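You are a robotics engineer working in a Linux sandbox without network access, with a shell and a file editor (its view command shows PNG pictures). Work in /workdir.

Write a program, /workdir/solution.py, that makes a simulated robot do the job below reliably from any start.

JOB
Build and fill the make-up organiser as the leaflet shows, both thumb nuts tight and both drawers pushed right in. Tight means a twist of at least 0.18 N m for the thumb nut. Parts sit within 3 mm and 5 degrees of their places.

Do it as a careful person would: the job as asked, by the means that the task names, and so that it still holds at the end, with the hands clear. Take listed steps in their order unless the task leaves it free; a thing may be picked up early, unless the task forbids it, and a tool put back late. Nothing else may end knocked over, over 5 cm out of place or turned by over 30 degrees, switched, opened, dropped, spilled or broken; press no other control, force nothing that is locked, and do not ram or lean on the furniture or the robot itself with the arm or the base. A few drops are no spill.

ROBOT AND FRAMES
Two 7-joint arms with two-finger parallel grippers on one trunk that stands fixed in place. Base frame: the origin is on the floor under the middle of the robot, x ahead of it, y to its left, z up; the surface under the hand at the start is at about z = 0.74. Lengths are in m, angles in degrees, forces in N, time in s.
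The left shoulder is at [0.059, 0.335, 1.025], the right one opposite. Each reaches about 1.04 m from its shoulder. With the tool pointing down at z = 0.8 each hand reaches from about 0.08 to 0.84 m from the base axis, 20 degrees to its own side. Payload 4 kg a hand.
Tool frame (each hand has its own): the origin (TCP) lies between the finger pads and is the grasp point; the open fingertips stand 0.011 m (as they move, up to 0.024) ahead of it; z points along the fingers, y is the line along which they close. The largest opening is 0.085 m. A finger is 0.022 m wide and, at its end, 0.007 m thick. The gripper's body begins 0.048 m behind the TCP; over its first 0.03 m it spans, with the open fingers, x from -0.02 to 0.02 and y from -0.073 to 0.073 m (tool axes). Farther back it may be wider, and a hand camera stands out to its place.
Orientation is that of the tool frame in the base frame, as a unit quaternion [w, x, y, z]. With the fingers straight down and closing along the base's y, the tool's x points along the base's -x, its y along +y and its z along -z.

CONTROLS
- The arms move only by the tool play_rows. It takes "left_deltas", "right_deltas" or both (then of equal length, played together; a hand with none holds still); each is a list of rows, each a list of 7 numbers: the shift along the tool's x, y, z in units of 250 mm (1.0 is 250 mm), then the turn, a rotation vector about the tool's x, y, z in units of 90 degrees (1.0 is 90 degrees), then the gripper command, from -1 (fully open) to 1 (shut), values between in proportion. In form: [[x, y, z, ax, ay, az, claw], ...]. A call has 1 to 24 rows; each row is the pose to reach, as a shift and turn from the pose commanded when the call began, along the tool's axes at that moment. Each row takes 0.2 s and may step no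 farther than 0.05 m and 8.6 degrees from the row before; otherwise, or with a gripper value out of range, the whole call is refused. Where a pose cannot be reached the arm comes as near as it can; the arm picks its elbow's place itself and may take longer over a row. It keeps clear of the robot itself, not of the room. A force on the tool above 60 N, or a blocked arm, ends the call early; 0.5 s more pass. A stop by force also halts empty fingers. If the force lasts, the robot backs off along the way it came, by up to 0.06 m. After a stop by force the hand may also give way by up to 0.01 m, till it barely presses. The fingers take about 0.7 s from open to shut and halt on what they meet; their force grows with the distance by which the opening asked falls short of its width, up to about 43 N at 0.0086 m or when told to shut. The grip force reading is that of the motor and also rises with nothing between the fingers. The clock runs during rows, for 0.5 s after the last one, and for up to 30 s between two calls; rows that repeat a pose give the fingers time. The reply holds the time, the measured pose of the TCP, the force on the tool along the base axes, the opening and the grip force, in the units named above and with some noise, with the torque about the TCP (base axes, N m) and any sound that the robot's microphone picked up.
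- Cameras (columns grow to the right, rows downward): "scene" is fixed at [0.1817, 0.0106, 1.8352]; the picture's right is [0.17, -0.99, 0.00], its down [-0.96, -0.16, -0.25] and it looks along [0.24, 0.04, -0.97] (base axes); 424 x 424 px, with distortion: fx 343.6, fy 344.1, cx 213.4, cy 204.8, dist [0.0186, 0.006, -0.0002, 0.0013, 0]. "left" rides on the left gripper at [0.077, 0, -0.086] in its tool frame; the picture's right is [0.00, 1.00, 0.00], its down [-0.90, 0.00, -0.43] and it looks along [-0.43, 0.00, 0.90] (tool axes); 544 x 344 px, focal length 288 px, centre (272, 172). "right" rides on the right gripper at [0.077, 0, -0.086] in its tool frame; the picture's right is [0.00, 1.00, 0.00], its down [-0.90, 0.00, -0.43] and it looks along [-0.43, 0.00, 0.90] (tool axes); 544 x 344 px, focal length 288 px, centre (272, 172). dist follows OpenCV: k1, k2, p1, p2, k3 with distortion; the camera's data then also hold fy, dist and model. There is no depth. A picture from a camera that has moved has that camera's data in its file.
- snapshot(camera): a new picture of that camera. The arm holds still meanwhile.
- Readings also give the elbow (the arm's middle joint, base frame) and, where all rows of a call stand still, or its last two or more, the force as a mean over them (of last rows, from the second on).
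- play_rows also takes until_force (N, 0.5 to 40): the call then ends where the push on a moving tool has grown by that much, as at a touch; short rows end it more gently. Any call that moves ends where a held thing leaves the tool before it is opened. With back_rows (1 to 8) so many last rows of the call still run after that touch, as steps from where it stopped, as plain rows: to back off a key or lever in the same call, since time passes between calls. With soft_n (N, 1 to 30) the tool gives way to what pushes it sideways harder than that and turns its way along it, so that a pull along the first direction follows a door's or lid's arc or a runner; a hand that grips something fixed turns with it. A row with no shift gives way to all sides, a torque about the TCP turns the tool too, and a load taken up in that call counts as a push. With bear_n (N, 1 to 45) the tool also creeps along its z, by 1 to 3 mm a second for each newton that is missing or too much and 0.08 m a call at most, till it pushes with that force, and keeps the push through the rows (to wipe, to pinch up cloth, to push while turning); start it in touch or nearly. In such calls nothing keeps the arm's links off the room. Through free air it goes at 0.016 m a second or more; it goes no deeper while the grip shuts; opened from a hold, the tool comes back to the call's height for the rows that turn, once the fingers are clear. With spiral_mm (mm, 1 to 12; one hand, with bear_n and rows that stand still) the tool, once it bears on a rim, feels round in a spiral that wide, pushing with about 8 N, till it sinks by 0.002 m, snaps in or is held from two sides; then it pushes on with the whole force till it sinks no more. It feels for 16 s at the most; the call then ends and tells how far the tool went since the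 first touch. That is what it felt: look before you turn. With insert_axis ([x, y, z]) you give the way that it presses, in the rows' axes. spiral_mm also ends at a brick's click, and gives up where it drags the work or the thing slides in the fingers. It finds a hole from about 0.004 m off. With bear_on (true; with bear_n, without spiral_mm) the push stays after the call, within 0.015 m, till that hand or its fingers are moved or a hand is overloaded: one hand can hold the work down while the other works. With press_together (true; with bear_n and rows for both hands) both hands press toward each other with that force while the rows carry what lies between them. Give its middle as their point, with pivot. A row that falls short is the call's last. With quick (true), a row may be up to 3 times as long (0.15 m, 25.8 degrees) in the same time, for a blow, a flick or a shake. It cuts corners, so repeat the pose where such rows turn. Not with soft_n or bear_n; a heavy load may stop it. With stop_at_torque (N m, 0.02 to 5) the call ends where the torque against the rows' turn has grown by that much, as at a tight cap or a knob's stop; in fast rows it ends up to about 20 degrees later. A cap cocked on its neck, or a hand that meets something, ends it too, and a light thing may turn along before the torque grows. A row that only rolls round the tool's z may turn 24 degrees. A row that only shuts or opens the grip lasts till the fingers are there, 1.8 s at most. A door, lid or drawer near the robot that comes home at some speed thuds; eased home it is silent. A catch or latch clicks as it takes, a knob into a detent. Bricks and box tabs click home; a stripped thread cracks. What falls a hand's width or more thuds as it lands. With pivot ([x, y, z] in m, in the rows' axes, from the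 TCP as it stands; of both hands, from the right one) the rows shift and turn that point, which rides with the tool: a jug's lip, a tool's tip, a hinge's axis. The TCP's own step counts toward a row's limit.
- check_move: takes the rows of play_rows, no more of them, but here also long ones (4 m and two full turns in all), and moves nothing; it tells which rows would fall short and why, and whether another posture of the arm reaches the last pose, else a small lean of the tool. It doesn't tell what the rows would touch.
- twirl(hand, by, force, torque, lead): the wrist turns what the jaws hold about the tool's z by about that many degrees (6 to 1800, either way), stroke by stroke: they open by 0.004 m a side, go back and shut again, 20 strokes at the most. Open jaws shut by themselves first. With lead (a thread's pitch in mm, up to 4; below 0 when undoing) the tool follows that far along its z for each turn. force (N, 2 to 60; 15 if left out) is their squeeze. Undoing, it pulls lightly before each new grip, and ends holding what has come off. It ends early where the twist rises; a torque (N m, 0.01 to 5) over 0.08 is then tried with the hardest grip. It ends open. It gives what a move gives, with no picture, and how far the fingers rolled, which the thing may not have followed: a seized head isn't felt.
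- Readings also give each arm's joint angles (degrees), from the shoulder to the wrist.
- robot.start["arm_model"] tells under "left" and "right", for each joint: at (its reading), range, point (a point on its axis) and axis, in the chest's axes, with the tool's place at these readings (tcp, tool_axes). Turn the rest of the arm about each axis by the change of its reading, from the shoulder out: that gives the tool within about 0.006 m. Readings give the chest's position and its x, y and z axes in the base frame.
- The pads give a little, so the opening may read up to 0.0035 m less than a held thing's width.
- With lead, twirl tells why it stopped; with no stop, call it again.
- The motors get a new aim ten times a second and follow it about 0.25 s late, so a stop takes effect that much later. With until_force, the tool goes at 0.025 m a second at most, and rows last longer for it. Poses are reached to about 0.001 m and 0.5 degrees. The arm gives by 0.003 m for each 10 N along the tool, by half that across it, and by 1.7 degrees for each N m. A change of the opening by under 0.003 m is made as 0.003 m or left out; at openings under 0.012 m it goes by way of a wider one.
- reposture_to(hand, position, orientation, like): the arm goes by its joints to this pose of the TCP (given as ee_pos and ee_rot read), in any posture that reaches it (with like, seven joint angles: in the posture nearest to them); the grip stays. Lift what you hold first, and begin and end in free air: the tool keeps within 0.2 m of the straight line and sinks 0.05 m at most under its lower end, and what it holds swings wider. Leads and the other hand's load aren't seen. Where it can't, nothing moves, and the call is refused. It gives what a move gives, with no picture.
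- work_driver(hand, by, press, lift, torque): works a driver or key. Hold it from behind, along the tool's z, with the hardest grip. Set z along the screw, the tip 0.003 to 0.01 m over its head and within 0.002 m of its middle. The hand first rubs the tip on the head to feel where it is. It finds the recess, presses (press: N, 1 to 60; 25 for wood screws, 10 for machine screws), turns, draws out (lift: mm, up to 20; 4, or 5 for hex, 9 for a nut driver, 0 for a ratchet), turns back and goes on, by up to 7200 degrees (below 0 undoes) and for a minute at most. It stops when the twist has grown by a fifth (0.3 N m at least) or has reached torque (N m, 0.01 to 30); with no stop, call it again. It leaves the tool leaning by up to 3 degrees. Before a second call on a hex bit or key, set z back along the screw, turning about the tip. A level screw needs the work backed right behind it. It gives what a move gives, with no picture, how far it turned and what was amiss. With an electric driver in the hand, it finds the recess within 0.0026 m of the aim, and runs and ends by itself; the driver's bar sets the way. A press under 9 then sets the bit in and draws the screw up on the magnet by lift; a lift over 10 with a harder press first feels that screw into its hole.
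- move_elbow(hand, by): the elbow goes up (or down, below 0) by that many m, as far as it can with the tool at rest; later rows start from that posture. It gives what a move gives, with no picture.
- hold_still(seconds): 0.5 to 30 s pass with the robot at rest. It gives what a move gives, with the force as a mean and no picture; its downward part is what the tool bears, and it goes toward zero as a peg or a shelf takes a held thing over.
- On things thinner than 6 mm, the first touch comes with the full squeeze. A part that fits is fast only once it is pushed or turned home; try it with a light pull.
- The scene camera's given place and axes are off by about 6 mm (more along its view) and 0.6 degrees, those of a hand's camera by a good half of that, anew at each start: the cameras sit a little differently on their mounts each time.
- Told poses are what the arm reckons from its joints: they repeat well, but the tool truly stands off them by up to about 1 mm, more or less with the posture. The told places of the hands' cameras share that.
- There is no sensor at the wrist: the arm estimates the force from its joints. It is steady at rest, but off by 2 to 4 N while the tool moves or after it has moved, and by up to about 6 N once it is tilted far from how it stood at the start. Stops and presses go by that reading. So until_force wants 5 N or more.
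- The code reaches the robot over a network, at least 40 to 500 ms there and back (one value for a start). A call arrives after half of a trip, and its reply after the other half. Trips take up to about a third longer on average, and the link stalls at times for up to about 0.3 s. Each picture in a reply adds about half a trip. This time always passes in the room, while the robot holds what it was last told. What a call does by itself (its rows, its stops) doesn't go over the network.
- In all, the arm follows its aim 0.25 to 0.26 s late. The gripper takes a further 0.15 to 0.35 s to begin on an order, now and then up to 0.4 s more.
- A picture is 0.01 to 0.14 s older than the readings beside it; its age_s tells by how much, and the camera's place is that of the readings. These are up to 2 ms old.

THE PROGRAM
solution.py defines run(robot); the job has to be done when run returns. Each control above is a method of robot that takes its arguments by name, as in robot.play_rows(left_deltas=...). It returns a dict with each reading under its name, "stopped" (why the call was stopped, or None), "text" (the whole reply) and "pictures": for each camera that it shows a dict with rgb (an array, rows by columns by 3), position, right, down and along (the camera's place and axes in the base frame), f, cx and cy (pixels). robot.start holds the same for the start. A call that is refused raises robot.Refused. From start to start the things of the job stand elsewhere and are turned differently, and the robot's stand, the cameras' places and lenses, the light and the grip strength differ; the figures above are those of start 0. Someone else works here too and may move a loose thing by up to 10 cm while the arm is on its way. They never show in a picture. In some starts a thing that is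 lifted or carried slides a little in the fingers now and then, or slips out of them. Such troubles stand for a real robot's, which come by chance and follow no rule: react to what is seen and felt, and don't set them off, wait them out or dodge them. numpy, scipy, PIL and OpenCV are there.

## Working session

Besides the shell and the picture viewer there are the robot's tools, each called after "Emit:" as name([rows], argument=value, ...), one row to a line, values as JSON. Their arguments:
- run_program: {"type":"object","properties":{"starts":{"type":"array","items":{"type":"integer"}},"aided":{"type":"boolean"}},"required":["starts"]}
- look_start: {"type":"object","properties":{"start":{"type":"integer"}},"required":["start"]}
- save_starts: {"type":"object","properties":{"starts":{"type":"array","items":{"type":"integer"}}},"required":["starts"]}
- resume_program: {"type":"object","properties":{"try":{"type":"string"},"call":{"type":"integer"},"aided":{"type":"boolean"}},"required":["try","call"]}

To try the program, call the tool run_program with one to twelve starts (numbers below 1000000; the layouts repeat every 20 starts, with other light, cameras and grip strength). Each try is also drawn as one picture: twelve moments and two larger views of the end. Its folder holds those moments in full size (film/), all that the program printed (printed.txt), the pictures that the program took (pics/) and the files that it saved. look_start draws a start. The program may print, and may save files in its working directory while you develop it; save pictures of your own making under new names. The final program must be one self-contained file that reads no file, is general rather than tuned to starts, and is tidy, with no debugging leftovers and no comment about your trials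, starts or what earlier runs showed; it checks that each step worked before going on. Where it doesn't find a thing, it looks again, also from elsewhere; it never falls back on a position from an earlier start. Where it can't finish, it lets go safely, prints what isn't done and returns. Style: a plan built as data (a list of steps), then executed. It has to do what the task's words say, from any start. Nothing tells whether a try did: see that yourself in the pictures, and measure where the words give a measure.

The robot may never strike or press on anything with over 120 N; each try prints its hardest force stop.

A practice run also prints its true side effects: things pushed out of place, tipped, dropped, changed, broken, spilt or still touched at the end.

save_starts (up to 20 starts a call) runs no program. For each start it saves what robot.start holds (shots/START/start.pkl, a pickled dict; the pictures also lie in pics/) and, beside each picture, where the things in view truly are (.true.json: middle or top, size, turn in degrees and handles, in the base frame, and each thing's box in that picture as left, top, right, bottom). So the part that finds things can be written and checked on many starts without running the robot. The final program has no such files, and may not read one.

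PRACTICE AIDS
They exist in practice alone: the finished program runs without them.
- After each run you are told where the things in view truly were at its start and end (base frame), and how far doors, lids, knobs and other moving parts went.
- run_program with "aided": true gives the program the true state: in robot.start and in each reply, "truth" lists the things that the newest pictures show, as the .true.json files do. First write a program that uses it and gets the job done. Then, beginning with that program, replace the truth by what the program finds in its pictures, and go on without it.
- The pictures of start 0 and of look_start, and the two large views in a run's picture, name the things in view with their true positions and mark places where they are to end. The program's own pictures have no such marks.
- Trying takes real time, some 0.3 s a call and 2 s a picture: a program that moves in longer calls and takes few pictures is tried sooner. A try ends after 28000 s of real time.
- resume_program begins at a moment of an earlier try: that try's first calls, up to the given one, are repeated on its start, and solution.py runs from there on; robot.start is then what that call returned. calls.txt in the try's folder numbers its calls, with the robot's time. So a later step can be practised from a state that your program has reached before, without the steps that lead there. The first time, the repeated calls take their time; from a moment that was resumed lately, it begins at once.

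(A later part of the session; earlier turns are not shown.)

```bash
cd /workdir && wc -l src/*.py && grep -n "upturn\|way_up_votes\|is_upturned\|reversal\|way_round_votes\|sureness\|REVERSIBLE\|look_at_end" src/*.py dry.py t7*.py x*.py
```

```text
    94 src/a_geom.py
    62 src/b_arm.py
   301 src/c_shapes.py
   274 src/d_fit.py
   165 src/e_rig.py
   315 src/f_find.py
   162 src/g_grips.py
   344 src/h_plan.py
   518 src/j_job.py
   473 src/k_fitting.py
    41 src/z_main.py
  2749 total
src/c_shapes.py:278:REVERSIBLE = ("nut", *TUBS)
src/f_find.py:302:def reversal(thing):
src/f_find.py:307:def way_round_votes(thing, views, scene):
src/f_find.py:310:    for start in (pose, pose @ reversal(thing)):
src/j_job.py:38:        self.sureness = {}
src/j_job.py:259:            close += self.look_at_end(hand, thing)
src/j_job.py:260:        if found and thing.kind in REVERSIBLE and close:
src/j_job.py:261:            votes = way_up_votes(thing, close, self.things)
src/j_job.py:262:            thing.pose, self.sureness[thing] = thing.pose @ upturn(thing) if votes < 0 else thing.pose, abs(votes)
src/j_job.py:270:    def look_at_end(self, hand, tub):
src/j_job.py:331:        thing.pose = thing.pose @ upturn(thing)
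src/j_job.py:334:            self.holds[thing.holder] = held_as(thing.pose, grip._replace(pose=upturn(thing) @ grip.pose))
src/j_job.py:338:        if thing in self.sureness:
src/j_job.py:339:            earlier = min(self.sureness[thing], 8 if thing.kind in TUBS else 0)
src/j_job.py:340:            self.sureness[thing] = earlier + way_up_votes(thing, views, self.things)
src/j_job.py:341:            if self.sureness[thing] < -1:
src/j_job.py:342:                self.sureness[thing] *= -1
src/j_job.py:472:            upturned = (inv(giver.pose() @ held) @ thing.pose)[2, 2] < 0
src/j_job.py:474:            if upturned:
dry.py:19:def way_up_votes(*a): return 1
t72.py:14:            out.append('%s%.1f'%('X' if ex else '',sign*way_up_votes(t,V,th)))
t73.py:8:        if in_sight(t,V,th): out.append('%d:%.1f'%(s['call'],way_up_votes(t,V,th)))
t74.py:10:        if np.linalg.norm(d)<.4 and abs(f)>.3 and v.inside(v.project(apply(P,(0,0,.12))),20) and len(out)<16: out.append('%+.1f:%.1f'%(f,way_round_votes(t,V,th)))
```

```bash
cd /workdir && cat src/j_job.py
```

```text
# ---------------------------------------------------------------- getting about and looking

RACKED = {"wall": spread(0.7, 1, 0.2, 0.1, 1, 0.3), "mirror": spread(1, 0.7, 0.2, 1, 0.1, 0.2),
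          "divider": spread(1, 0.7, 0.2, 1, 0.1, 0.2)}


def overhead(x, y):
    """The tool pose from which the camera looks straight down on a place of the table."""
    return frame((x, y, TABLE + 0.48), rot("z", -90) @ rot("x", 180)) @ inv(CAMERA_MOUNT)


def within_reach(places):
    return (places[:, 0] > 0.17) & (np.hypot(places[:, 0] - 0.06, np.abs(places[:, 1]) - 0.33) < 0.84)


def around(place, radius, shunned=()):
    """A test for places within reach that are near to one place, and not at any of some others."""
    def allowed(places):
        distances = [np.linalg.norm(places[:, :2] - centre[:2], axis=1) for centre in (place, *shunned)]
        return within_reach(places) & (distances[0] < radius) & np.all(np.greater(distances[1:], 0.025), 0)
    return allowed


def facing_robot(places):
    return (np.abs(places[:, 0] - 0.7) < 0.27) & (np.abs(places[:, 1]) < 0.6) & (np.sin(places[:, 2]) < -0.6)


class Bench:
    """The robot at its table: what it knows of the things, and how it gets about among them."""

    def __init__(self, robot):
        self.rig = Rig(robot)
        self.arms = self.rig.arms
        self.things = []
        self.doubted, self.strays, self.missing = [], [], []
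        self.sureness = {}
        self.planner = Planner(robot.start, self.things)
        self.base = None

    def load(self, hand):
        return next((thing for thing in self.things if thing.holder == hand), None)

    def free_hand(self, place):
        return next(hand for hand in (HANDS if place[1] > 0 else HANDS[::-1]) if not self.load(hand))

    def riders(self, holder):
        return [thing for thing in self.things if thing.holder is holder and thing.kind in FRAME_PARTS]

    def standers(self):
        return [thing for thing in self.things if thing.holder is None and thing.kind in STANDERS]

    def doubt(self, thing):
        if thing not in self.doubted:
            log("   doubt", thing.kind, thing.colour)  #dbg
            self.doubted.append(thing)

    def lose(self, thing):
        """Count a part as lying about, to be looked for and fetched anew."""
        thing.holder, thing.pose = None, thing.placed(self.rig.tools())
        self.strays.append(thing)
        self.doubt(thing)

    def look(self, *hands):
        """New views; loose things that are missing from them are noted."""
        views = self.rig.look(*hands)
        for thing in self.standers():
            if any(seems_gone(thing, view, self.things) for view in views):
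                self.doubt(thing)
        return views

    def try_travel(self, hand, goal, effort=0):
        """Take a hand to a pose if there is a free way, planning anew where the arm falls short."""
        arm, other, model = self.arms[hand], other_hand(hand), self.planner.arms[hand]
        for _ in range(3):
            rows = self.planner.route(hand, arm.aimed(), model.sign * arm.reading("joint angles")[6], goal,
                                      round(max(arm.gap(), 0) / MM), self.load(hand),
                                      (self.arms[other].pose(), self.load(other)), effort=effort)
            if rows is None:
                return False
            arrived = arm.follow(rows)
            if np.linalg.norm(model.bones(model.solve(arm.told()[None]))[0] - arm.reading("elbow")) > 0.1:
                arm.raise_elbow()
            if arrived:
                return True
        return False

    def travel(self, hand, goal):
        """Take a hand to a pose; the other one steps aside if it is in the way."""
        self.unwind(hand)
        if not self.try_travel(hand, goal, 60):
            self.park(other_hand(hand))
            if not self.try_travel(hand, goal, 500):
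                raise Trouble(f"there is no free way for the {hand} hand")

    def parking(self, hand):
        return overhead(0.42, 0.58 * self.planner.arms[hand].sign)

    def park(self, hand):
        arm, parking = self.arms[hand], self.parking(hand)
        there = apart(arm.aimed(), parking)[0] < 0.02 or self.try_travel(hand, parking, 300)
        if not there and (self.load(hand) or arm.pose()[2, 3] < TABLE + 0.27):
            raise Trouble(f"the {hand} hand finds no way aside")
        if not there or arm.wound_up():
            self.swing_to_parking(hand)

    def swing_to_parking(self, hand):
        model, parking = self.planner.arms[hand], self.parking(hand)
        self.arms[hand].swing(parking, model.as_read(model.solve(parking[None])[0]))

    def unwind(self, hand):
        if self.arms[hand].wound_up():
            log("   unwind", hand, self.arms[hand].reading("joint angles"))  #dbg
            with suppress(Trouble):
                self.park(hand)

    def make_room(self, hand, tools):
        """Park the other hand if it is too near to these poses."""
        other = other_hand(hand)
        if self.planner.arm_clearance(hand, np.array(tools), self.load(hand), (self.arms[other].pose(), None)).min() < 0.06:
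            self.park(other)

    def stand_at_best(self, hand, tools, merits):
        """Take a hand to the best of these poses that it can get to. Tells whether there was one."""
        if not len(tools):
            return False
        self.unwind(hand)
        model = self.planner.arms[hand]
        joints, now = model.solve(tools), model.solve(self.arms[hand].aimed()[None])
        costs = np.abs(joints - now).max(1) / 900 + 0.2 * np.exp(-model.room(joints) / 15) - merits
        return any(self.try_travel(hand, tools[index]) for index, in cheapest(costs, 8))

    def watch(self, hand, thing, poses, others=()):
        """Put a hand's camera where it sees much of a thing at these poses, clear of the other arm at `others`."""
        other = other_hand(hand)
        points = thing.shape.points[::max(len(thing.shape.points) // 40, 1)]
        points = np.vstack([apply(pose, points) for pose in poses])
        normal = poses[0][:3, (thing.shape.high - thing.shape.low).argmin()]
        others = [(tool, self.load(other)) for tool in [self.arms[other].pose(), *others]]
        nearest = 0.15 + 0.7 * thing.shape.radius
        tools = self.planner.viewpoints(hand, points.mean(0), nearest + np.array([0, 0.07, 0.15, 0.25]), (25, 45, 62), others)
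        blockers = [(shape, pose, 0) for shape, pose in self.planner.obstacles(thing)]
        blockers += [(gripper_shape(30), tool, 0) for tool, _ in others[:2]]
        shown, merits = {}, []
        for camera in tools @ CAMERA_MOUNT:
            eye, local = camera[:3, 3], apply(inv(camera), points)
            key = tuple(eye.round(3))
            if key not in shown:
                shown[key] = ~hidden(points, eye, blockers)
            across, down = local[:, :2].T / local[:, 2]
            framed = (np.abs(across) < 0.9) & (down > -0.55) & (down < 0.2)
            facing = 0.5 + 0.5 * abs(camera[:3, 2] @ normal) if thing.kind in FRAME_PARTS else 1
            merits.append((shown[key] & framed).mean() * facing * (nearest / local[:, 2].mean()) ** 0.7)
        self.arms[hand].jaws(OPENING)
        return self.stand_at_best(hand, tools, np.array(merits))

    def look_around(self, hand, place, distances, tilts, count, thing=None):
        """Views of a place, or of the thing there, from several sides, with the camera turned another way each time."""
        other, views = other_hand(hand), []
        self.arms[hand].jaws(OPENING)
        tools = self.planner.viewpoints(hand, place, distances, tilts, [(self.arms[other].pose(), self.load(other))])
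        blind = hidden((tools @ CAMERA_MOUNT)[:, :3, 3], place, [(*pair, 0) for pair in self.planner.obstacles(thing)])
        for _ in range(count):
            merits = -0.3 * tools[:, 2, 2] - 0.7 * blind
            for view in views:
                taken = view.tools[hand]
                merits += 0.5 * np.exp(-tools[:, :3, 0] @ taken[:3, 0] / 3) - np.exp(
                    -np.linalg.norm((tools - taken) @ CAMERA_MOUNT[:, 3], axis=1) / 0.15)
            if self.stand_at_best(hand, tools, merits):
                views += self.rig.look(hand)
        return views

    def overview(self):
        """Views of the whole table."""
        views = []
        for hand, outer, inner in (("left", 0.48, 0.12), ("right", -0.40, -0.08)):
            if self.load(hand):
                continue
            self.arms[hand].jaws(OPENING)
            for x, y in ((0.62, outer), (0.37, outer), (0.37, inner), (0.62, inner)):
                if self.try_travel(hand, overhead(x, y)):
                    views += self.rig.look(hand)
            for target, heading in (((0.62, inner), (1, 0)), ((0.55, outer * 0.85), (0.5, np.sign(outer)))):
                tools = self.planner.viewpoints(hand, np.r_[target, TABLE], (0.5, 0.56), (30, 40))
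                if self.stand_at_best(hand, tools, 3 * (tools @ CAMERA_MOUNT)[:, :2, 2] @ unit(np.array(heading))):
                    views += self.rig.look(hand)
            self.park(hand)
        return views

    def survey(self, stock):
        """Look the table over, find all things and calibrate the cameras."""
        unknown = Thing("unknown", shift(z=TABLE))
        self.things.append(unknown)
        for hand, arm in self.arms.items():
            arm.go(shift(z=max(1.13 - arm.aimed()[2, 3], 0)) @ arm.aimed())
            self.swing_to_parking(hand)
        views = self.overview()
        self.things.remove(unknown)
        self.take_stock(stock, views)
        for hand in HANDS:
            end = 0.07 * np.sign(self.base.pose[1, 0]) * self.planner.arms[hand].sign
            views += self.look_around(hand, apply(self.base.pose, (end, 0, 0)), (0.22,), (15, 30), 3, self.base)
            self.park(hand)
        fit({thing: STANDING for thing in self.things if thing.holder is None and len(thing.shape.points)}, views,
            self.things, (3, 2, 1.5), calibrate=True)
        self.planner.area = cv2.convexHull(np.array([thing.placed()[:2, 3] for thing in self.things], np.float32))
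        log("mounts", [md(inv(CAMERA_MOUNT) @ m) for m in self.rig.mounts.values()])  #dbg
        for t in self.things: log("  ", t.kind, t.colour, md(t.placed()))  #dbg

    def take_stock(self, stock, views):
        for kind, colour, riders in stock:
            thing, rest = Thing(kind, np.eye(4), colour), rests_of(kind)[0]
            riders = [Thing(name, at(*place), holder=thing) for name, place in riders]
            rating, share = locate(thing, riders, [rest], views, self.things, facing_robot if kind == "leaflet" else within_reach)
            log("found", kind, colour, np.round((rating, share), 2))  #dbg
            if kind in STANDERS and (rating < 0.2 or share < 0.55):
                self.doubt(thing)
            self.things += [thing] + riders
            if kind == "base":
                self.base = thing
            if kind == "deck":
                fit({self.base: STANDING, thing: STANDING}, views, self.things, (6, 4, 2.5, 1.5), calibrate=True)
                self.things.append(Thing("deck rest", thing.pose @ inv(rest)))

    def refind(self, thing):
        """Look again for a thing: around where it was, then all over the table. Gives the views, and whether they show it."""
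        last, riders = thing.pose, self.riders(thing)
        middle, mistaken = apply(last, thing.shape.middle), []
        with suppress(Trouble):
            self.park(other_hand(self.free_hand(middle)))
        distance = 0.28 + thing.shape.radius
        views = self.look_around(self.free_hand(middle), np.r_[middle[:2], TABLE + 0.01], (distance, distance + 0.08), (10, 30), 3)
        known = [other for other in self.things if other not in self.doubted + riders and other.holder not in HANDS]
        for radius in (0.3, np.inf):
            if radius > 1:
                views += self.overview()
            for _ in range(3):
                if not (views and relocate(thing, riders, last, views, known, around(middle, radius, mistaken))):
                    break
                if thing.kind not in PARTS or self.examine(thing, views, known):
                    log("   refind", thing.kind, md(thing.pose), "moved", md(inv(last) @ thing.pose))  #dbg
                    return views, True
                mistaken.append(apply(thing.pose, thing.shape.middle))
            thing.pose = last
        return views, False

    def examine(self, thing, views, known):
        """Add close views of a part that was found from afar. Tells whether they show it too."""
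        first, middle = thing.pose, apply(thing.pose, thing.shape.middle)
        hand, nearest = self.free_hand(middle), 0.15 + 0.7 * thing.shape.radius
        ignored, self.planner.ignored = self.planner.ignored, []
        with suppress(Trouble):
            self.park(other_hand(hand))
        close = self.look_around(hand, middle, (nearest, nearest + 0.06), (15, 35), 2, thing)
        views += close
        found = relocate(thing, [], first, views, known, around(middle, 0.06))
        if found and thing.kind in TUBS:
            close += self.look_at_end(hand, thing)
        if found and thing.kind in REVERSIBLE and close:
            votes = way_up_votes(thing, close, self.things)
            thing.pose, self.sureness[thing] = thing.pose @ upturn(thing) if votes < 0 else thing.pose, abs(votes)
        if found and in_sight(thing, close, self.things):
            found = fit({thing: JOLTED}, close, self.things, (3, 2, 1.5))[thing] > 0.5
        log("   examined", found, md(thing.pose))  #dbg
        if not found:
            thing.pose, self.planner.ignored = first, ignored
        return found

    def look_at_end(self, hand, tub):
        """A view of a tub's mouth or bottom, since its outline is the same either way up."""
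        middle, other = apply(tub.pose, tub.shape.middle), other_hand(hand)
        tools = self.planner.viewpoints(hand, middle, (0.25, 0.32), (20, 45, 60), [(self.arms[other].pose(), self.load(other))])
        eyes = (tools @ CAMERA_MOUNT)[:, :3, 3]
        facing = unit(eyes - middle) @ tub.pose[:3, 2]
        ends = middle + np.outer(np.sign(facing), tub.pose[:3, 2]) * tub.shape.middle[2]
        blind = hidden(ends, eyes, [(*pair, 0.005) for pair in self.planner.obstacles(tub)])
        return self.rig.look(hand) if self.stand_at_best(hand, tools, 2 * np.abs(facing) - blind) else []

    def settle_doubts(self):
        """Find the things that are in doubt, and what they have knocked over.

        A part that can't be found is left out till it is needed.
        """
        settled = []
        while self.doubted:
            thing = self.doubted[0]
            views, found = self.refind(thing)
            if thing is self.base and not found:
                raise Trouble("the base is nowhere to be seen")
            settled.append(self.doubted.pop(0))
            if thing.kind in PARTS and not found:
                log("!! missing", thing.kind)  #dbg
                self.things.remove(thing)
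                self.missing.append(thing)
            for rider in self.riders(thing) if thing is not self.base else []:
                if not found or best_fit(rider, [rider.pose], RACKED[rider.kind], views, self.things) < 0.45:
                    self.lose(rider)
            for other in self.standers():
                if other not in settled and has_left(other, views, self.things):
                    self.doubt(other)
        self.planner.ignored = []


# ---------------------------------------------------------------- handling parts

IN_HAND = spread(1, 0.3, 1, 0.2, 1, 0.2)
SLIPPED = spread(4, 0.3, 4, 0.4, 8, 0.4)


class Hold(NamedTuple):
    """How a hand holds its part: the grip, and the part's pose between the pads."""
    grip: Grip
    pose: np.ndarray


def held_as(pose, grip):
    """The hold nearest to a pose in the hand; the pads leave a part free only in their own plane."""
    return Hold(grip, from_vector(to_vector(pose @ grip.pose) * (1, 0, 1, 0, 1, 0)) @ inv(grip.pose))


class Handling(Bench):
    """Picking parts up, keeping track of them in the hand, passing them on and putting them down."""

    def __init__(self, robot):
        super().__init__(robot)
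        self.holds, self.origins = {}, {}

    def turn_over(self, thing):
        """Note that a part is the other way up than was thought."""
        thing.pose = thing.pose @ upturn(thing)
        if thing.holder in HANDS:
            grip = self.holds[thing.holder].grip
            self.holds[thing.holder] = held_as(thing.pose, grip._replace(pose=upturn(thing) @ grip.pose))

    def check_way_up(self, thing, views):
        """Add what views tell to how sure it is which way up a part is that had to be looked for."""
        if thing in self.sureness:
            earlier = min(self.sureness[thing], 8 if thing.kind in TUBS else 0)
            self.sureness[thing] = earlier + way_up_votes(thing, views, self.things)
            if self.sureness[thing] < -1:
                self.sureness[thing] *= -1
                self.turn_over(thing)
                raise Trouble(f"the {thing.kind} is the other way up")

    def refit(self, thing, views, freedom):
        """Fit a part that is about to be gripped to new views."""
        rack = thing.holder
        before = thing.placed()  #dbg
        if not in_sight(thing, views, self.things):
            log("   refit: not in sight", thing.kind)  #dbg
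            return
        self.check_way_up(thing, views)
        saved = {member: member.pose for member in (thing, rack or thing)}
        if rack:
            freedom = RACKED[thing.kind]
            share = fit({thing: freedom, rack: SLID}, views, self.things, (4, 3, 2, 1.5), riders=self.riders(rack))[thing]
        if not rack or share < 0.5:
            share = best_fit(thing, nearby(thing.pose), freedom, views, self.things)
        log("   refit", thing.kind, round(share, 2), md(inv(before) @ thing.placed()))  #dbg
        if share < 0.5:
            for member, pose in saved.items():
                member.pose = pose
            self.doubt(rack or thing)
            raise Trouble(f"the {thing.kind} isn't where it was")

    def pinching(self, hand, grip):
        """Whether the shut fingers have something of this grip's width between them."""
        return max(grip.width - 4, 1.2) < self.arms[hand].gap() / MM < grip.width + 3

    def has_lost(self, hand):
        return self.load(hand) is not None and not self.pinching(hand, self.holds[hand].grip)

    def grasp(self, hand, thing, grip, freedom=SLID):
        """Close a hand on a part; if that fails, the hand draws back and the grip counts as a failed one."""
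        arm = self.arms[hand]
        self.planner.failed_grips.append((thing, grip))
        arm.jaws(grip.opening * MM)
        self.travel(hand, thing.placed() @ grip.pose @ shift(z=-BACK))
        self.refit(thing, self.look(hand), freedom)
        if any(np.linalg.norm((other.placed() - thing.placed())[:2, 3]) < 0.25 for other in self.doubted if other is not thing):
            raise Trouble(f"something near the {thing.kind} was moved")
        start = thing.placed() @ grip.pose @ shift(z=0.006 - BACK)
        arm.go(start)
        try:
            if arm.feel(thing.placed() @ grip.pose, 8, 0.005):
                raise Trouble(f"the fingers met something on their way to the {thing.kind}")
            self.refit(thing, self.look(hand), freedom)
            arm.jaws((grip.width - 7) * MM)
            log("   grasp", hand, thing.kind, "err", md(inv(arm.pose()) @ thing.placed() @ grip.pose), "gap", arm.gap(), grip.width, md(grip.pose))  #dbg
            if not self.pinching(hand, grip):
                raise Trouble(f"the fingers didn't close on the {thing.kind}")
            arm.jaws(0)
        except Trouble:
            arm.jaws(grip.opening * MM)
            arm.go(start)
            self.doubt(thing.holder or thing)
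            raise
        self.planner.failed_grips.pop()
        self.holds[hand] = held_as(inv(arm.pose()) @ thing.placed(), grip)
        thing.holder, thing.pose = hand, self.holds[hand].pose
        if thing in self.doubted:
            self.doubted.remove(thing)

    def pick(self, hand, thing, grip):
        self.make_room(hand, [thing.placed() @ grip.pose @ shift(z=-back) for back in (0, BACK)])
        self.grasp(hand, thing, grip)
        if thing.kind in STANDERS or thing not in self.origins:
            self.origins[thing] = thing.placed(self.rig.tools())
        self.arms[hand].go(moved(self.arms[hand].aimed(), LIFT[-1]))
        self.measure(hand, self.look(hand))

    def measure(self, hand, views, over_base=False):
        """Fit what a hand holds to new views; where its edges have gone, it has slid and is searched for."""
        thing, hold = self.load(hand), self.holds[hand]
        if self.has_lost(hand):
            raise Trouble(f"the {thing.kind} has left the fingers")
        if not in_sight(thing, views, self.things):
            log("   not in sight", thing.kind)  #dbg
            return
        self.check_way_up(thing, views)
        before = thing.pose
        freedom = {thing: IN_HAND, self.base: SLID} if over_base else {thing: IN_HAND}
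        riders = self.riders(self.base) if over_base else ()

        def settle(candidate):
            share = fit(freedom, views, self.things, (4, 3, 2, 1.5), priors={thing: candidate.pose}, riders=riders)[thing]
            risen = max(-(thing.pose @ hold.grip.pose)[2, 3] / MM - 1.5, 0)
            return share - 0.03 * min(risen, 5), candidate, thing.pose, self.base.pose

        best, pad = settle(hold), shift(z=0.012)
        jumped = thing.kind in FRAME_PARTS and np.linalg.norm((to_vector(thing.pose @ inv(hold.pose)) / IN_HAND)[::2]) > 2.2
        for enough, margin, shifts, turns in ((1, -0.01, (-3, 0, 3), range(-6, 7, 1)),
                                              (0.82, 0.08, (-4, 0, 4), range(-12, 13, 3)),
                                              (0.6, 0.08, (-10, -4, 2, 8), range(-60, 61, 8)))[not jumped:]:
            if best[0] > enough:
                break
            starts = [pad @ at(x, 0, z + 3) @ turn("y", angle) @ inv(pad) @ hold.pose
                      for x, z, angle in product(shifts, shifts, turns)]
            starts.sort(key=lambda start: -edge_share(thing, start, views, self.things, 4))
            best_fit(thing, [best[2] if margin < 0 else inv(hold.grip.pose)] + starts[:8], SLIPPED, views, self.things, (5, 3.5, 2.5, 1.5))
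            slid = held_as(thing.pose, hold.grip)
            thing.pose = slid.pose
            found = settle(slid)
            log("   slide?" if found[0] > best[0] + margin else "   no slide", round(best[0], 2), round(found[0], 2), md(thing.pose @ inv(best[2])))  #dbg
            if found[0] > best[0] + margin:
                best = found
        share, self.holds[hand], thing.pose, self.base.pose = best
        log("   measure", thing.kind, len(views), round(share, 2), "held", md(thing.pose @ hold.grip.pose), self.arms[hand].gap())  #dbg
        if share < 0.4:
            raise Trouble(f"the {thing.kind} isn't in the hand as it was")
        if apart(before, thing.pose)[1] > 12:
            raise Trouble(f"the {thing.kind} has turned in the fingers")

    def release(self, hand, holder=None):
        arm, thing = self.arms[hand], self.load(hand)
        pose = arm.pose() @ thing.pose
        arm.jaws(max(self.holds[hand].grip.opening * MM, arm.gap() + 0.005))
        thing.holder, thing.pose = holder, inv(holder.pose) @ pose if holder else pose
        arm.go(arm.aimed() @ shift(z=-BACK))

    def hand_over(self, hand, meeting):
        thing, giver, taker = self.load(hand), self.arms[hand], other_hand(hand)
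        self.park(taker)
        self.travel(hand, meeting.pose @ inv(thing.pose))
        self.measure(hand, self.look(hand))
        held = thing.pose
        thing.holder, thing.pose = None, giver.pose() @ held
        try:
            self.grasp(taker, thing, meeting.grip, spread(2, 2, 2, 0.7, 0.7, 0.7))
        except Trouble:
            upturned = (inv(giver.pose() @ held) @ thing.pose)[2, 2] < 0
            thing.holder, thing.pose = hand, held
            if upturned:
                self.turn_over(thing)
            self.doubted[:] = [other for other in self.doubted if other is not thing]
            raise
        giver.jaws(self.holds[hand].grip.opening * MM)
        giver.go(giver.aimed() @ shift(z=-BACK))
        self.park(hand)
        self.measure(taker, self.look(taker))

    def set_down(self, hand, berth):
        arm, thing = self.arms[hand], self.load(hand)
        self.make_room(hand, [berth.pose @ inv(thing.pose)])
        self.travel(hand, moved(berth.pose, LIFT[-1]) @ inv(thing.pose))
        for reach in (2, 4, 6):
            self.measure(hand, self.look(hand))
            arm.go(moved(berth.pose, 0.024 * UP) @ inv(thing.pose))
            arm.feel(moved(berth.pose, -0.003 * UP) @ inv(thing.pose))
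            if (arm.pose() @ thing.pose - berth.pose)[2, 3] > 0.003:
                arm.spiral(6, reach)
            if (arm.pose() @ thing.pose - berth.pose)[2, 3] < 0.006 or thing.kind in STANDERS:
                break
        self.release(hand)
        thing.pose = berth.pose

    def leave_below(self, hand):
        """Lower what a hand holds till it touches something, and let go of it there."""
        thing = self.load(hand)
        self.arms[hand].feel(moved(self.arms[hand].aimed(), -0.4 * UP), pace=0.005)
        self.release(hand)
        self.lose(thing)

    def recover(self):
        """After a mishap, note what has left the hands, and put down what hangs in them in an unknown way."""
        for hand, arm in self.arms.items():
            if self.load(hand):
                self.rig.call("hold_still", seconds=1)
            if not self.has_lost(hand):
                continue
            self.planner.ignored = [self.load(hand)]
            with suppress(Trouble):
                if arm.gap() > 0.0012:
                    self.leave_below(hand)
                else:
                    self.lose(self.load(hand))
                    arm.go(arm.aimed() @ shift(z=-0.03))
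```

```bash
cd /workdir && cat src/k_fitting.py src/z_main.py
```

```text
# ---------------------------------------------------------------- putting parts in their seats

SEATED = spread(0.6, 0.6, 0.3, 0.3, 0.3, 0.3)
TIGHT = 0.28
EFFORT = 60
SNUG_TRIES = [(0, 0, yaw) for yaw in (0, 0, 0.5, -0.5, 1, -1)]
LOOSE_TRIES = [(0, 0, 0)] + [(1.3 * x, 1.3 * y, 0) for x, y in ((1, 0), (-1, 0), (0, 1), (0, -1), *product((1, -1), (1, -1)))]


class Step(NamedTuple):
    """A part, its seat on the base and the way from there into free air (mm), how it is put in and how brought home."""
    name: str
    kind: str
    seat: tuple
    way: tuple
    method: str
    finish: str = None
    colour: str = None

    def takes(self, thing):
        return thing.kind == self.kind and self.colour in (None, thing.colour)


class Fitting:
    """One hand brings a part into its seat, while the other hand's camera watches."""

    def __init__(self, job, hand, step, thing, symmetry):
        self.job, self.hand, self.step, self.thing, self.symmetry = job, hand, step, thing, symmetry
        self.arm = job.arms[hand]
        self.cameras = [hand]
        self.felt = False

    def run(self):
        """Do what is left to do, also after a mishap."""
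        if self.thing.holder == self.hand:
            try:
                self.hover()
                self.review_walls()
                getattr(self, self.step.method)()
            except Trouble:
                if not (self.job.has_lost(self.hand) and self.is_guided()):
                    self.withdraw()
                    raise
                self.job.release(self.hand, self.job.base)
                self.inspect()
            checkpoint(self.job, "let go " + self.step.name)  #dbg
        if self.step.finish:
            getattr(self, self.step.finish)()
        self.confirm()

    def seat(self):
        return self.job.base.pose @ at(*self.step.seat)

    def home(self):
        """The part's pose on the base once it is in its seat."""
        return at(*self.step.seat) @ self.symmetry

    def tool(self, away):
        """The tool's pose when the part is `away` from its seat."""
        return self.seat() @ away @ self.symmetry @ inv(self.thing.pose)

    def away(self):
        """Where the part is, as seen from its seat."""
        return inv(self.seat()) @ self.thing.placed(self.job.rig.tools()) @ inv(self.symmetry)

    def height(self, x=0):
        """How many mm the part is above its seat, at this place along it."""
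        return apply(self.away(), (x * MM, 0, 0))[2] / MM

    def is_guided(self):
        """Whether the part is so far in that it stays on its way without the hand."""
        return np.linalg.norm(self.away()[:3, 3]) / MM < np.linalg.norm(self.step.way[1]) - 8

    def hover(self):
        """Bring the part to the outer end of its way, and the other hand's camera to where it sees that."""
        job, other = self.job, other_hand(self.hand)
        tools = [self.tool(at(*offset)) for offset in self.step.way]
        inner, outer = tools[0], tools[-1]
        tools.append(inner @ shift(z=-BACK))
        job.make_room(self.hand, tools)
        job.travel(self.hand, moved(outer, 0.012 * UP))
        if job.watch(other, self.thing, [inner @ self.thing.pose, outer @ self.thing.pose], tools):
            self.cameras = [other, self.hand]

    def review_walls(self):
        """Make sure that the walls stand as they were put, as long as no panel holds them."""
        job, walls = self.job, list(self.job.seated.values())
        if walls and all(wall.thing.kind == "wall" for wall in walls):
            views = job.look(*self.cameras)
            self.track_base(views)
            for wall in walls:
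                if job.strays.count(wall.thing) < 3 and in_sight(wall.thing, views, job.things):
                    if wall.judge(views) < 0.45 or not wall.is_home():
                        wall.give_up()
                        raise Trouble(f"{wall.step.name} doesn't stand as it was put")
                    wall.thing.pose = wall.home()

    def withdraw(self):
        """Take a part that is still held back out along its way."""
        if self.thing.holder == self.hand and not self.job.has_lost(self.hand) and np.linalg.norm(self.away()[:3, 3]) < 0.12:
            way = np.array(self.step.way) * MM
            for start, end in zip(way, way[1:]):
                left = max((end - self.away()[:3, 3]) @ unit(end - start), 0)
                self.arm.feel(moved(self.arm.aimed(), self.seat()[:3, :3] @ unit(end - start) * left), 15)

    def track_base(self, views):
        job, base = self.job, self.job.base
        riders = [rider for rider in job.riders(base) if rider is not self.thing]
        last = base.pose
        share = fit({base: SLID}, views, job.things, (4, 3, 2, 1.5), riders=riders)[base]
        if share < 0.65:
            starts = [last @ flat(x * MM, y * MM, 0, yaw) for x, y, yaw in product((-5, 0, 5), (-5, 0, 5), (-2, 0, 2))]
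            share = best_fit(base, [base.pose] + starts, SLID, views, job.things, riders=riders)
        log("   base", round(share, 2), md(inv(last) @ base.pose))  #dbg
        if share < 0.5:
            base.pose = last
            job.doubt(base)
            raise Trouble("the base isn't where it was")

    def measure(self):
        views = self.job.look(*self.cameras)
        self.track_base(views)
        self.job.measure(self.hand, views, over_base=True)

    def advance(self, away):
        """Set the part on course, then move it on to `away` or till it meets something."""
        goal, now = self.tool(away), self.arm.aimed()
        left = (now - goal)[:3, 3] @ self.seat()[:3, :3]
        left = left * (np.abs(left) == np.abs(left).max())
        first = moved(goal, self.seat()[:3, :3] @ (left - np.clip(left, -0.002, 0.002)))
        rows = np.concatenate([between(now, first, 0.003), between(first, goal, 0.003)])
        stopped = self.arm.play(rows, free=away[2, 3] > 0.012, until_force=5)
        log("   advance", md(away)[:3], "stopped" if stopped else "", md(self.away()), self.arm.reading("ft_force"))  #dbg

    def feel_in(self):
        """Feel round for the opening, bearing on the rim."""
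        self.arm.spiral(8, 2)
        log("   spiral", md(self.away()), self.arm.reading("ft_force"))  #dbg

    def lower(self, offset, slack=2.2):
        """Lower the part to `offset` (mm); where it lands on a rim, feel for the opening."""
        enough, snug = max(offset[2], 0) + slack, self.thing.kind != "cup"
        for x, y, yaw in SNUG_TRIES if snug else LOOSE_TRIES:
            self.measure()
            if self.height() > enough:
                self.advance(at(*offset) @ at(x, y, 0) @ turn("z", yaw * 0.06 / max(self.thing.shape.radius, 0.06)))
            landed = self.height()
            if landed > enough and snug:
                self.feel_in()
            if self.height() < enough:
                return
            if offset[2] < 0 and self.is_guided() and self.height() > landed - 6 and self.settles():
                return
            self.arm.go(moved(self.arm.pose(), 0.006 * UP))
        raise Trouble(f"the {self.step.name} doesn't go in")

    def settles(self):
        """Open the fingers and see whether the part is home without them; if not, they take it again."""
        thing, held = self.thing, self.thing.pose
        self.arm.jaws(self.job.holds[self.hand].grip.opening * MM)
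        thing.holder, thing.pose = self.job.base, at(*self.step.seat) @ self.away() @ self.symmetry
        home = False
        with suppress(Trouble):
            home = self.inspect() > 0.5 and self.is_home()
        log("   settles", home)  #dbg
        thing.holder, thing.pose = self.hand, inv(self.arm.pose()) @ thing.placed() if home else held
        if not home:
            self.arm.jaws(0)
        return home

    def insert(self):
        """Lower the part down its way and let go."""
        for offset in self.step.way[::-1]:
            if self.height() > offset[2] + 2.2:
                self.lower(offset)
        self.job.release(self.hand, self.job.base)

    def lay(self):
        """Thread the deck onto the stud by the hand, swing its far end onto the other stud, and lower it."""
        end = STUD_X * np.sign((self.symmetry @ inv(self.thing.pose))[0, 3])

        def ends(near, far):
            """The deck with its holes at these (y, z) from their seats."""
            slope_y, slope_z = np.degrees(np.subtract(near, far) / (2 * end))
            return at(end, *near) @ turn("z", slope_y) @ turn("y", -slope_z) @ at(-end, 0, 0)

        def swing(near, far, width):
            rows = [self.tool(ends((0, near), (width * share, far))) for share in (-1, -0.5, 0, 0.5, 1, 1, 0.5, 0, -0.5, -1, -1, 0)]
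            self.arm.play(rows, free=False)

        for near, far in (((-4, 42), (-4, 42)), ((-4, 26), (-5, 29)), ((0, 21), (-3, 26)), ((0, 10), (-3, 20))):
            self.measure()
            self.advance(ends(near, far))
        if self.height(end) > 13:
            self.feel_in()
        for width in (3, 4, 5, 6):
            if self.height(end) > 13:
                raise Trouble("the deck doesn't go over the stud")
            swing(9, 16 - width, width)
            self.measure()
            log("   ends", self.height(end), self.height(-end))  #dbg
            if self.height(-end) < 17.5 - width:
                break
        else:
            raise Trouble("the deck doesn't go over the far stud")
        self.advance(ends((0, -1), (0, -2)))
        if self.height(end) > 2.2:
            self.feel_in()
        self.measure()
        log("   ends", self.height(end), self.height(-end))  #dbg
        if self.height(-end) > 2.2:
            swing(0, -3, 2)
        self.job.release(self.hand, self.job.base)

    def thread(self):
        """Set the nut on its stud."""
        for offset in self.step.way[:0:-1]:
            self.lower(offset)
        self.lower((0, 0, 5), 4.5)
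        self.arm.jaws(0.036)
        self.thing.holder, self.thing.pose = self.job.base, self.home()

    def tighten(self):
        """Spin the nut down till it is tight."""
        arm = self.arm
        self.job.park(other_hand(self.hand))
        self.cameras = [self.hand]
        for _ in range(8):
            yaw = yaw_of(inv(self.seat()) @ arm.aimed())
            arm.jaws(max(arm.gap(), 0.032))
            arm.go(self.seat() @ flat(0, 0, 0.0055 + fingertip(0.026), yaw) @ turn("x", 180))
            reason = arm.twirl(720, lead=1.0, torque=TIGHT)
            self.felt = bool(reason) and "torque asked" in reason
            seen = self.inspect() > 0.3
            if self.felt or not seen:
                break
        arm.go(arm.aimed() @ shift(z=-BACK))
        if seen and not self.felt:
            if self.height() > 5:
                self.give_up()
            raise Trouble(f"the {self.step.name} doesn't get tight")

    def slide(self):
        """Start the drawer in its bay and let go of it."""
        inner, mouth, above = np.array(self.step.way)
        for offset in (above, mouth):
            self.measure()
            self.advance(at(*offset))
        for x, z in ((0, 0), (0, -0.7), (0, 0.7), (0.8, 0), (-0.8, 0), (0, -1.4)):
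            self.measure()
            self.advance(at(*mouth + (x, 10, z)))
            self.measure()
            if self.away()[1, 3] / MM > mouth[1] + 8:
                break
            self.advance(at(*mouth))
        else:
            raise Trouble(f"{self.step.name} doesn't go into its bay")
        self.advance(at(*inner))
        self.measure()
        self.job.release(self.hand, self.job.base)

    def push(self):
        """Push the drawer by its knob, with shut fingers, till it stops."""
        job, pushes = self.job, pushes_of("drawer")
        clear = min(self.away()[1, 3] / MM, 0) - 4
        berth = Berth(self.seat(), np.array([(0, -MM, 0), (0, clear * MM, 0)]) @ self.seat()[:3, :3].T)
        costs = np.array([job.planner.rate(hand, self.thing, pushes, berth) + (hand != self.hand) for hand in HANDS])
        if not np.isfinite(costs).any():
            raise Trouble(f"no hand gets at the knob of {self.step.name}")
        (side, index), = cheapest(costs, 1)
        hand, push = HANDS[side], pushes[index].pose
        arm = job.arms[hand]
        arm.jaws(0)
        job.make_room(hand, [self.seat() @ push])
        job.travel(hand, self.seat() @ at(0, clear, 0) @ push)
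        log("   push", hand, md(push), md(self.away()))  #dbg
        for force in (5, 6, 8, 11):
            arm.feel(self.seat() @ at(0, 3, 0) @ push, force)
            pushed = arm.pose() @ inv(push)
            log("   pushed", md(inv(self.seat()) @ pushed), arm.reading("ft_force"))  #dbg
            if (inv(self.seat()) @ pushed)[1, 3] > -0.0008:
                break
        arm.go(arm.pose() @ inv(push) @ at(0, -8, 0) @ push)
        arm.go(arm.aimed() @ shift(z=-BACK))
        self.track_base(job.look(*self.cameras))
        depth = (inv(self.seat()) @ pushed)[1, 3] / MM
        self.thing.pose = at(*self.step.seat) @ at(0, min(depth, 0), 0)
        if depth < -1.5:
            raise Trouble(f"{self.step.name} sticks")
        self.felt = depth < 2.4

    def inspect(self):
        views = self.job.look(*self.cameras)
        self.track_base(views)
        return self.judge(views)

    def judge(self, views):
        """Fit the part, let go of, to views: in its seat, unless another pose fits clearly better.

        Gives the share of its edges that were found.
        """
        thing, home, last = self.thing, self.home(), self.thing.pose
        share = best_fit(thing, [home], SEATED, views, self.job.things, (3, 2, 1.5))
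        seated, outward = thing.pose, unit(np.subtract(self.step.way[1], self.step.way[0]))
        starts = [last] + [at(*outward * distance) @ home for distance in (3, 6, 9, 12)]
        starts += [home @ turn("y", lean) for lean in (-4, 4) if thing.kind == "wall"]
        other = best_fit(thing, starts, JOLTED, views, self.job.things) if share < 0.88 else 0
        log("   inspect", self.step.name, round(share, 2), round(other, 2), md(self.away()))  #dbg
        if other > max(share + 0.12, 0.6):
            return other
        thing.pose = seated
        return share

    def is_home(self):
        away, shape = self.away(), self.thing.shape
        feet = shape.corners[shape.corners[:, 2] == shape.low[2]]
        lean = 2.5 if self.thing.kind == "wall" else 4
        return ((apply(away, feet) - feet)[:, 2].max() < 0.0026 and away[2, 2] > np.cos(np.radians(lean))
                and np.linalg.norm((apply(away, shape.middle) - shape.middle)[:2]) < 0.004)

    def confirm(self):
        """Make sure that the part sits in its seat, with looks from elsewhere if the first leaves doubt."""
        job, thing = self.job, self.thing
        for hand in (None, self.hand, other_hand(self.hand)):
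            if hand and job.watch(hand, thing, [thing.placed()]):
                self.cameras = [hand]
            seen = self.inspect() > 0.5
            if (seen or self.felt) and self.is_home():
                thing.pose = self.home()
                job.seated[self.step.name] = self
                return
        if not (seen and self.step.finish):
            self.give_up()
        raise Trouble(f"the {self.step.name} doesn't sit in its place")

    def give_up(self):
        self.job.seated.pop(self.step.name, None)
        self.job.lose(self.thing)


class Job(Handling):
    """Works through the steps of a plan."""

    def __init__(self, robot):
        super().__init__(robot)
        self.seated = {}
        self.fitting = None

    def memory(self):  #dbg
        ix = lambda t: self.things.index(t) if t in self.things else None; ft = lambda f: (f.hand, f.step.name, ix(f.thing), f.symmetry, f.cameras)  #dbg
        return dict(holds={h: (tuple(g.grip), g.pose, 1) for h, g in self.holds.items()}, area=self.planner.area, seated={k: ix(f.thing) for k, f in self.seated.items()}, doubted=[ix(t) for t in self.doubted], strays=[ix(t) for t in self.strays], origins={ix(t): p for t, p in self.origins.items()}, fitting=self.fitting and ft(self.fitting))  #dbg

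    def left_of(self, plan):
        return [step for step in plan if step.name not in self.seated]

    def carry_out(self, plan):
        """Work on the first step that isn't done, by as many changes of grip and fresh starts as it takes."""
        effort = Counter()
        while self.left_of(plan):
            step = self.left_of(plan)[0]
            if not effort[step]: checkpoint(self, step.name)  #dbg
            effort[step] += 1
            if effort[step] > EFFORT:
                raise Trouble(f"the {step.name} doesn't get to its place")
            try:
                self.settle_doubts()
                self.work_on(step)
            except Trouble as trouble:
                log("!! trouble", trouble)  #dbg
                checkpoint(self, "trouble")  #dbg
                effort[step] += 4
                if effort[step] >= EFFORT:
                    raise
                self.recover()

    def work_on(self, step):
        """Do the next thing that brings a step on."""
        if self.fitting and self.fitting.step is step and self.fitting.thing.holder is self.base:
            return self.fitting.run()
        berth = Berth(self.base.pose @ at(*step.seat), np.array(step.way) * MM @ self.base.pose[:3, :3].T)
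        hand = next((hand for hand in HANDS if self.load(hand)), None)
        if hand is None:
            return self.fetch(step, berth)
        thing = self.load(hand)
        if not step.takes(thing) or self.planner.is_blocked(thing, berth):
            return self.put_aside(hand) if thing.kind in STANDERS else self.let_go(hand)
        grip, start = self.holds[hand].grip._replace(pose=inv(thing.pose)), thing.placed(self.rig.tools())
        target = (self.planner.seating(hand, thing, grip, start, berth)
                  or self.planner.detour(hand, thing, grip, start, self.planner.offers(thing, berth)))
        if target is None:
            self.planner.failed_grips.append((thing, self.holds[hand].grip))
            spot = (thing in self.strays or not grip.firm) and self.planner.open_spot(hand, thing, grip, start)
            if spot:
                self.set_down(hand, spot)
                self.lose(thing)
            self.let_go(hand)
            raise Trouble(f"the {step.kind} can't be brought to its place in this grip")
        if isinstance(target, Meeting):
            self.hand_over(hand, target)
        elif target.way is LIFT:
            self.set_down(hand, target)
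        else:
            checkpoint(self, "held " + step.name)  #dbg
            self.fitting = Fitting(self, hand, step, thing, inv(berth.pose) @ target.pose)
            self.fitting.run()

    def fetch(self, step, berth):
        """Pick up a part for a step, one that has gone astray first; else what is in its way."""
        loose = [thing for thing in self.things if step.takes(thing) and thing.holder is not self.base]
        if not loose:
            thing = next(thing for thing in self.missing if step.takes(thing))
            self.missing.remove(thing)
            self.things.append(thing)
            self.doubt(thing)
            raise Trouble(f"the {step.kind} is nowhere to be seen")
        for group in [[thing] for thing in loose if thing in self.strays] + [loose] + [[thing] for thing in loose]:
            choice = self.planner.fetching(group, berth) or len(group) == 1 and self.clearing(group[0], berth)
            if choice:
                return self.pick(*choice)
        for thing in loose:
            choice = thing.holder is None and self.planner.shifting(thing)
            if choice:
                return self.pick(*choice)
        self.doubt(loose[0].holder or loose[0])
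        raise Trouble(f"there is no way to bring a {step.kind} to its place")

    def clearing(self, thing, berth):
        """Which hand is to pick up which loose thing that keeps a part from its seat, and in which grip; or None."""
        planner, ends = self.planner, (thing.placed(), berth.pose)
        loose = [other for other in self.standers() if other is not thing]
        loose.sort(key=lambda other: min(separation(other.shape, other.pose[None], thing.shape, end, 1)[0] for end in ends))
        planner.ignored, culprits = loose[:5], []
        for other in loose[:5][::-1] if planner.fetching([thing], berth) else []:
            planner.ignored.remove(other)
            if not planner.fetching([thing], berth):
                planner.ignored.append(other)
                culprits.append(other)
        planner.ignored = []
        for other in culprits:
            grips = grips_of(other.kind)
            costs = np.array([planner.rate_takings(hand, other, grips) for hand in HANDS])
            for side, index in cheapest(costs, 1):
                return HANDS[side], other, grips[index]
        return None

    def put_aside(self, hand):
        """Stand what a hand holds on a free spot, well away from the organiser and from where it stood."""
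        thing = self.load(hand)
        grip, start = self.holds[hand].grip._replace(pose=inv(thing.pose)), thing.placed(self.rig.tools())
        shunned = np.vstack([apply(self.base.pose, [(x, -0.07, 0) for x in (-0.12, 0, 0.12)]), self.origins[thing][:3, 3]])
        berth = self.planner.spot(hand, thing, grip, start, [(hand, grip)], shunned)
        if berth is None:
            raise Trouble(f"there is no free spot for the {thing.kind}")
        self.set_down(hand, berth)

    def let_go(self, hand):
        """Put down what a hand holds: where it came from, else on a free spot, else on what is below it."""
        for way in (lambda: self.set_down(hand, Berth(self.origins[self.load(hand)], LIFT)), lambda: self.put_aside(hand)):
            if self.load(hand):
                with suppress(Trouble):
                    way()
        if self.load(hand):
            self.leave_below(hand)

    def stand_down(self):
        """Leave both hands empty and clear of everything."""
        for hand in HANDS:
            with suppress(Trouble):
                self.recover()
                self.let_go(hand)
                self.park(hand)


# ---------------------------------------------------------------- the plan

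# What stands on the table: kind, colour, and what it carries where (mm).
STOCK = [
    *((kind, None, []) for kind in ("base", "deck", "leaflet")),
    ("panel rack", None, [(kind, (0, y, 8)) for kind, y in zip(("mirror", "divider"), RACKED_PANELS)]),
    ("wall rack", None, [("wall", (x, 2.5, 15)) for x in RACKED_WALLS]),
    *((kind, None, []) for kind in ("cup", "cup", "drawer", "drawer")),
    ("lipstick", "red", []), ("lipstick", "orange", []), ("nut", None, []), ("nut", None, []), ("lipstick", "black", []),
]


def rising(*heights):
    return tuple((0, 0, height) for height in heights)


PLAN = [
    *(Step(f"wall {number}", "wall", (x, 0, 0), rising(-1, 13), "insert") for number, x in enumerate(WALL_X, 1)),
    Step("mirror panel", "mirror", (0, MIRROR_Y, 0), rising(-1, 43, 80), "insert"),
    Step("divider", "divider", (0, DIVIDER_Y, 0), rising(-1, 43, 80), "insert"),
    Step("deck", "deck", (0, DECK_Y, DECK_Z), ((0, 0, -1), (0, 0, 21), (0, -4, 28), (0, -4, 42)), "lay"),
    *(Step(f"thumb nut {number}", "nut", (x, DECK_Y, DECK_Z + SHEET), rising(0, 16, 30), "thread", "tighten")
      for number, x in enumerate((-STUD_X, STUD_X), 1)),
    *(Step(f"drawer {number}", "drawer", (x, -23.5, 0), ((0, -41.5, 0.6), (0, -69, 0.6), (0, -69, 25)), "slide", "push")
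      for number, x in enumerate((-86, 86), 1)),
    *(Step(f"cup {number}", "cup", (x, 30, 0), rising(-1, 81), "insert") for number, x in enumerate((-86, 86), 1)),
    *(Step(f"{colour} lipstick", "lipstick", (x, DECK_Y, -WELL_DEPTH), rising(-1, 58), "insert", colour=colour)
      for colour, x in zip(("red", "orange", "black"), WELL_X)),
]


def run(robot):
    job = Job(robot)
    try:
        job.survey(STOCK)
        job.carry_out(PLAN)
    except Exception as trouble:
        print(f"Stopped: {trouble}. Not done:", ", ".join(step.name for step in job.left_of(PLAN)))
    job.stand_down()
```

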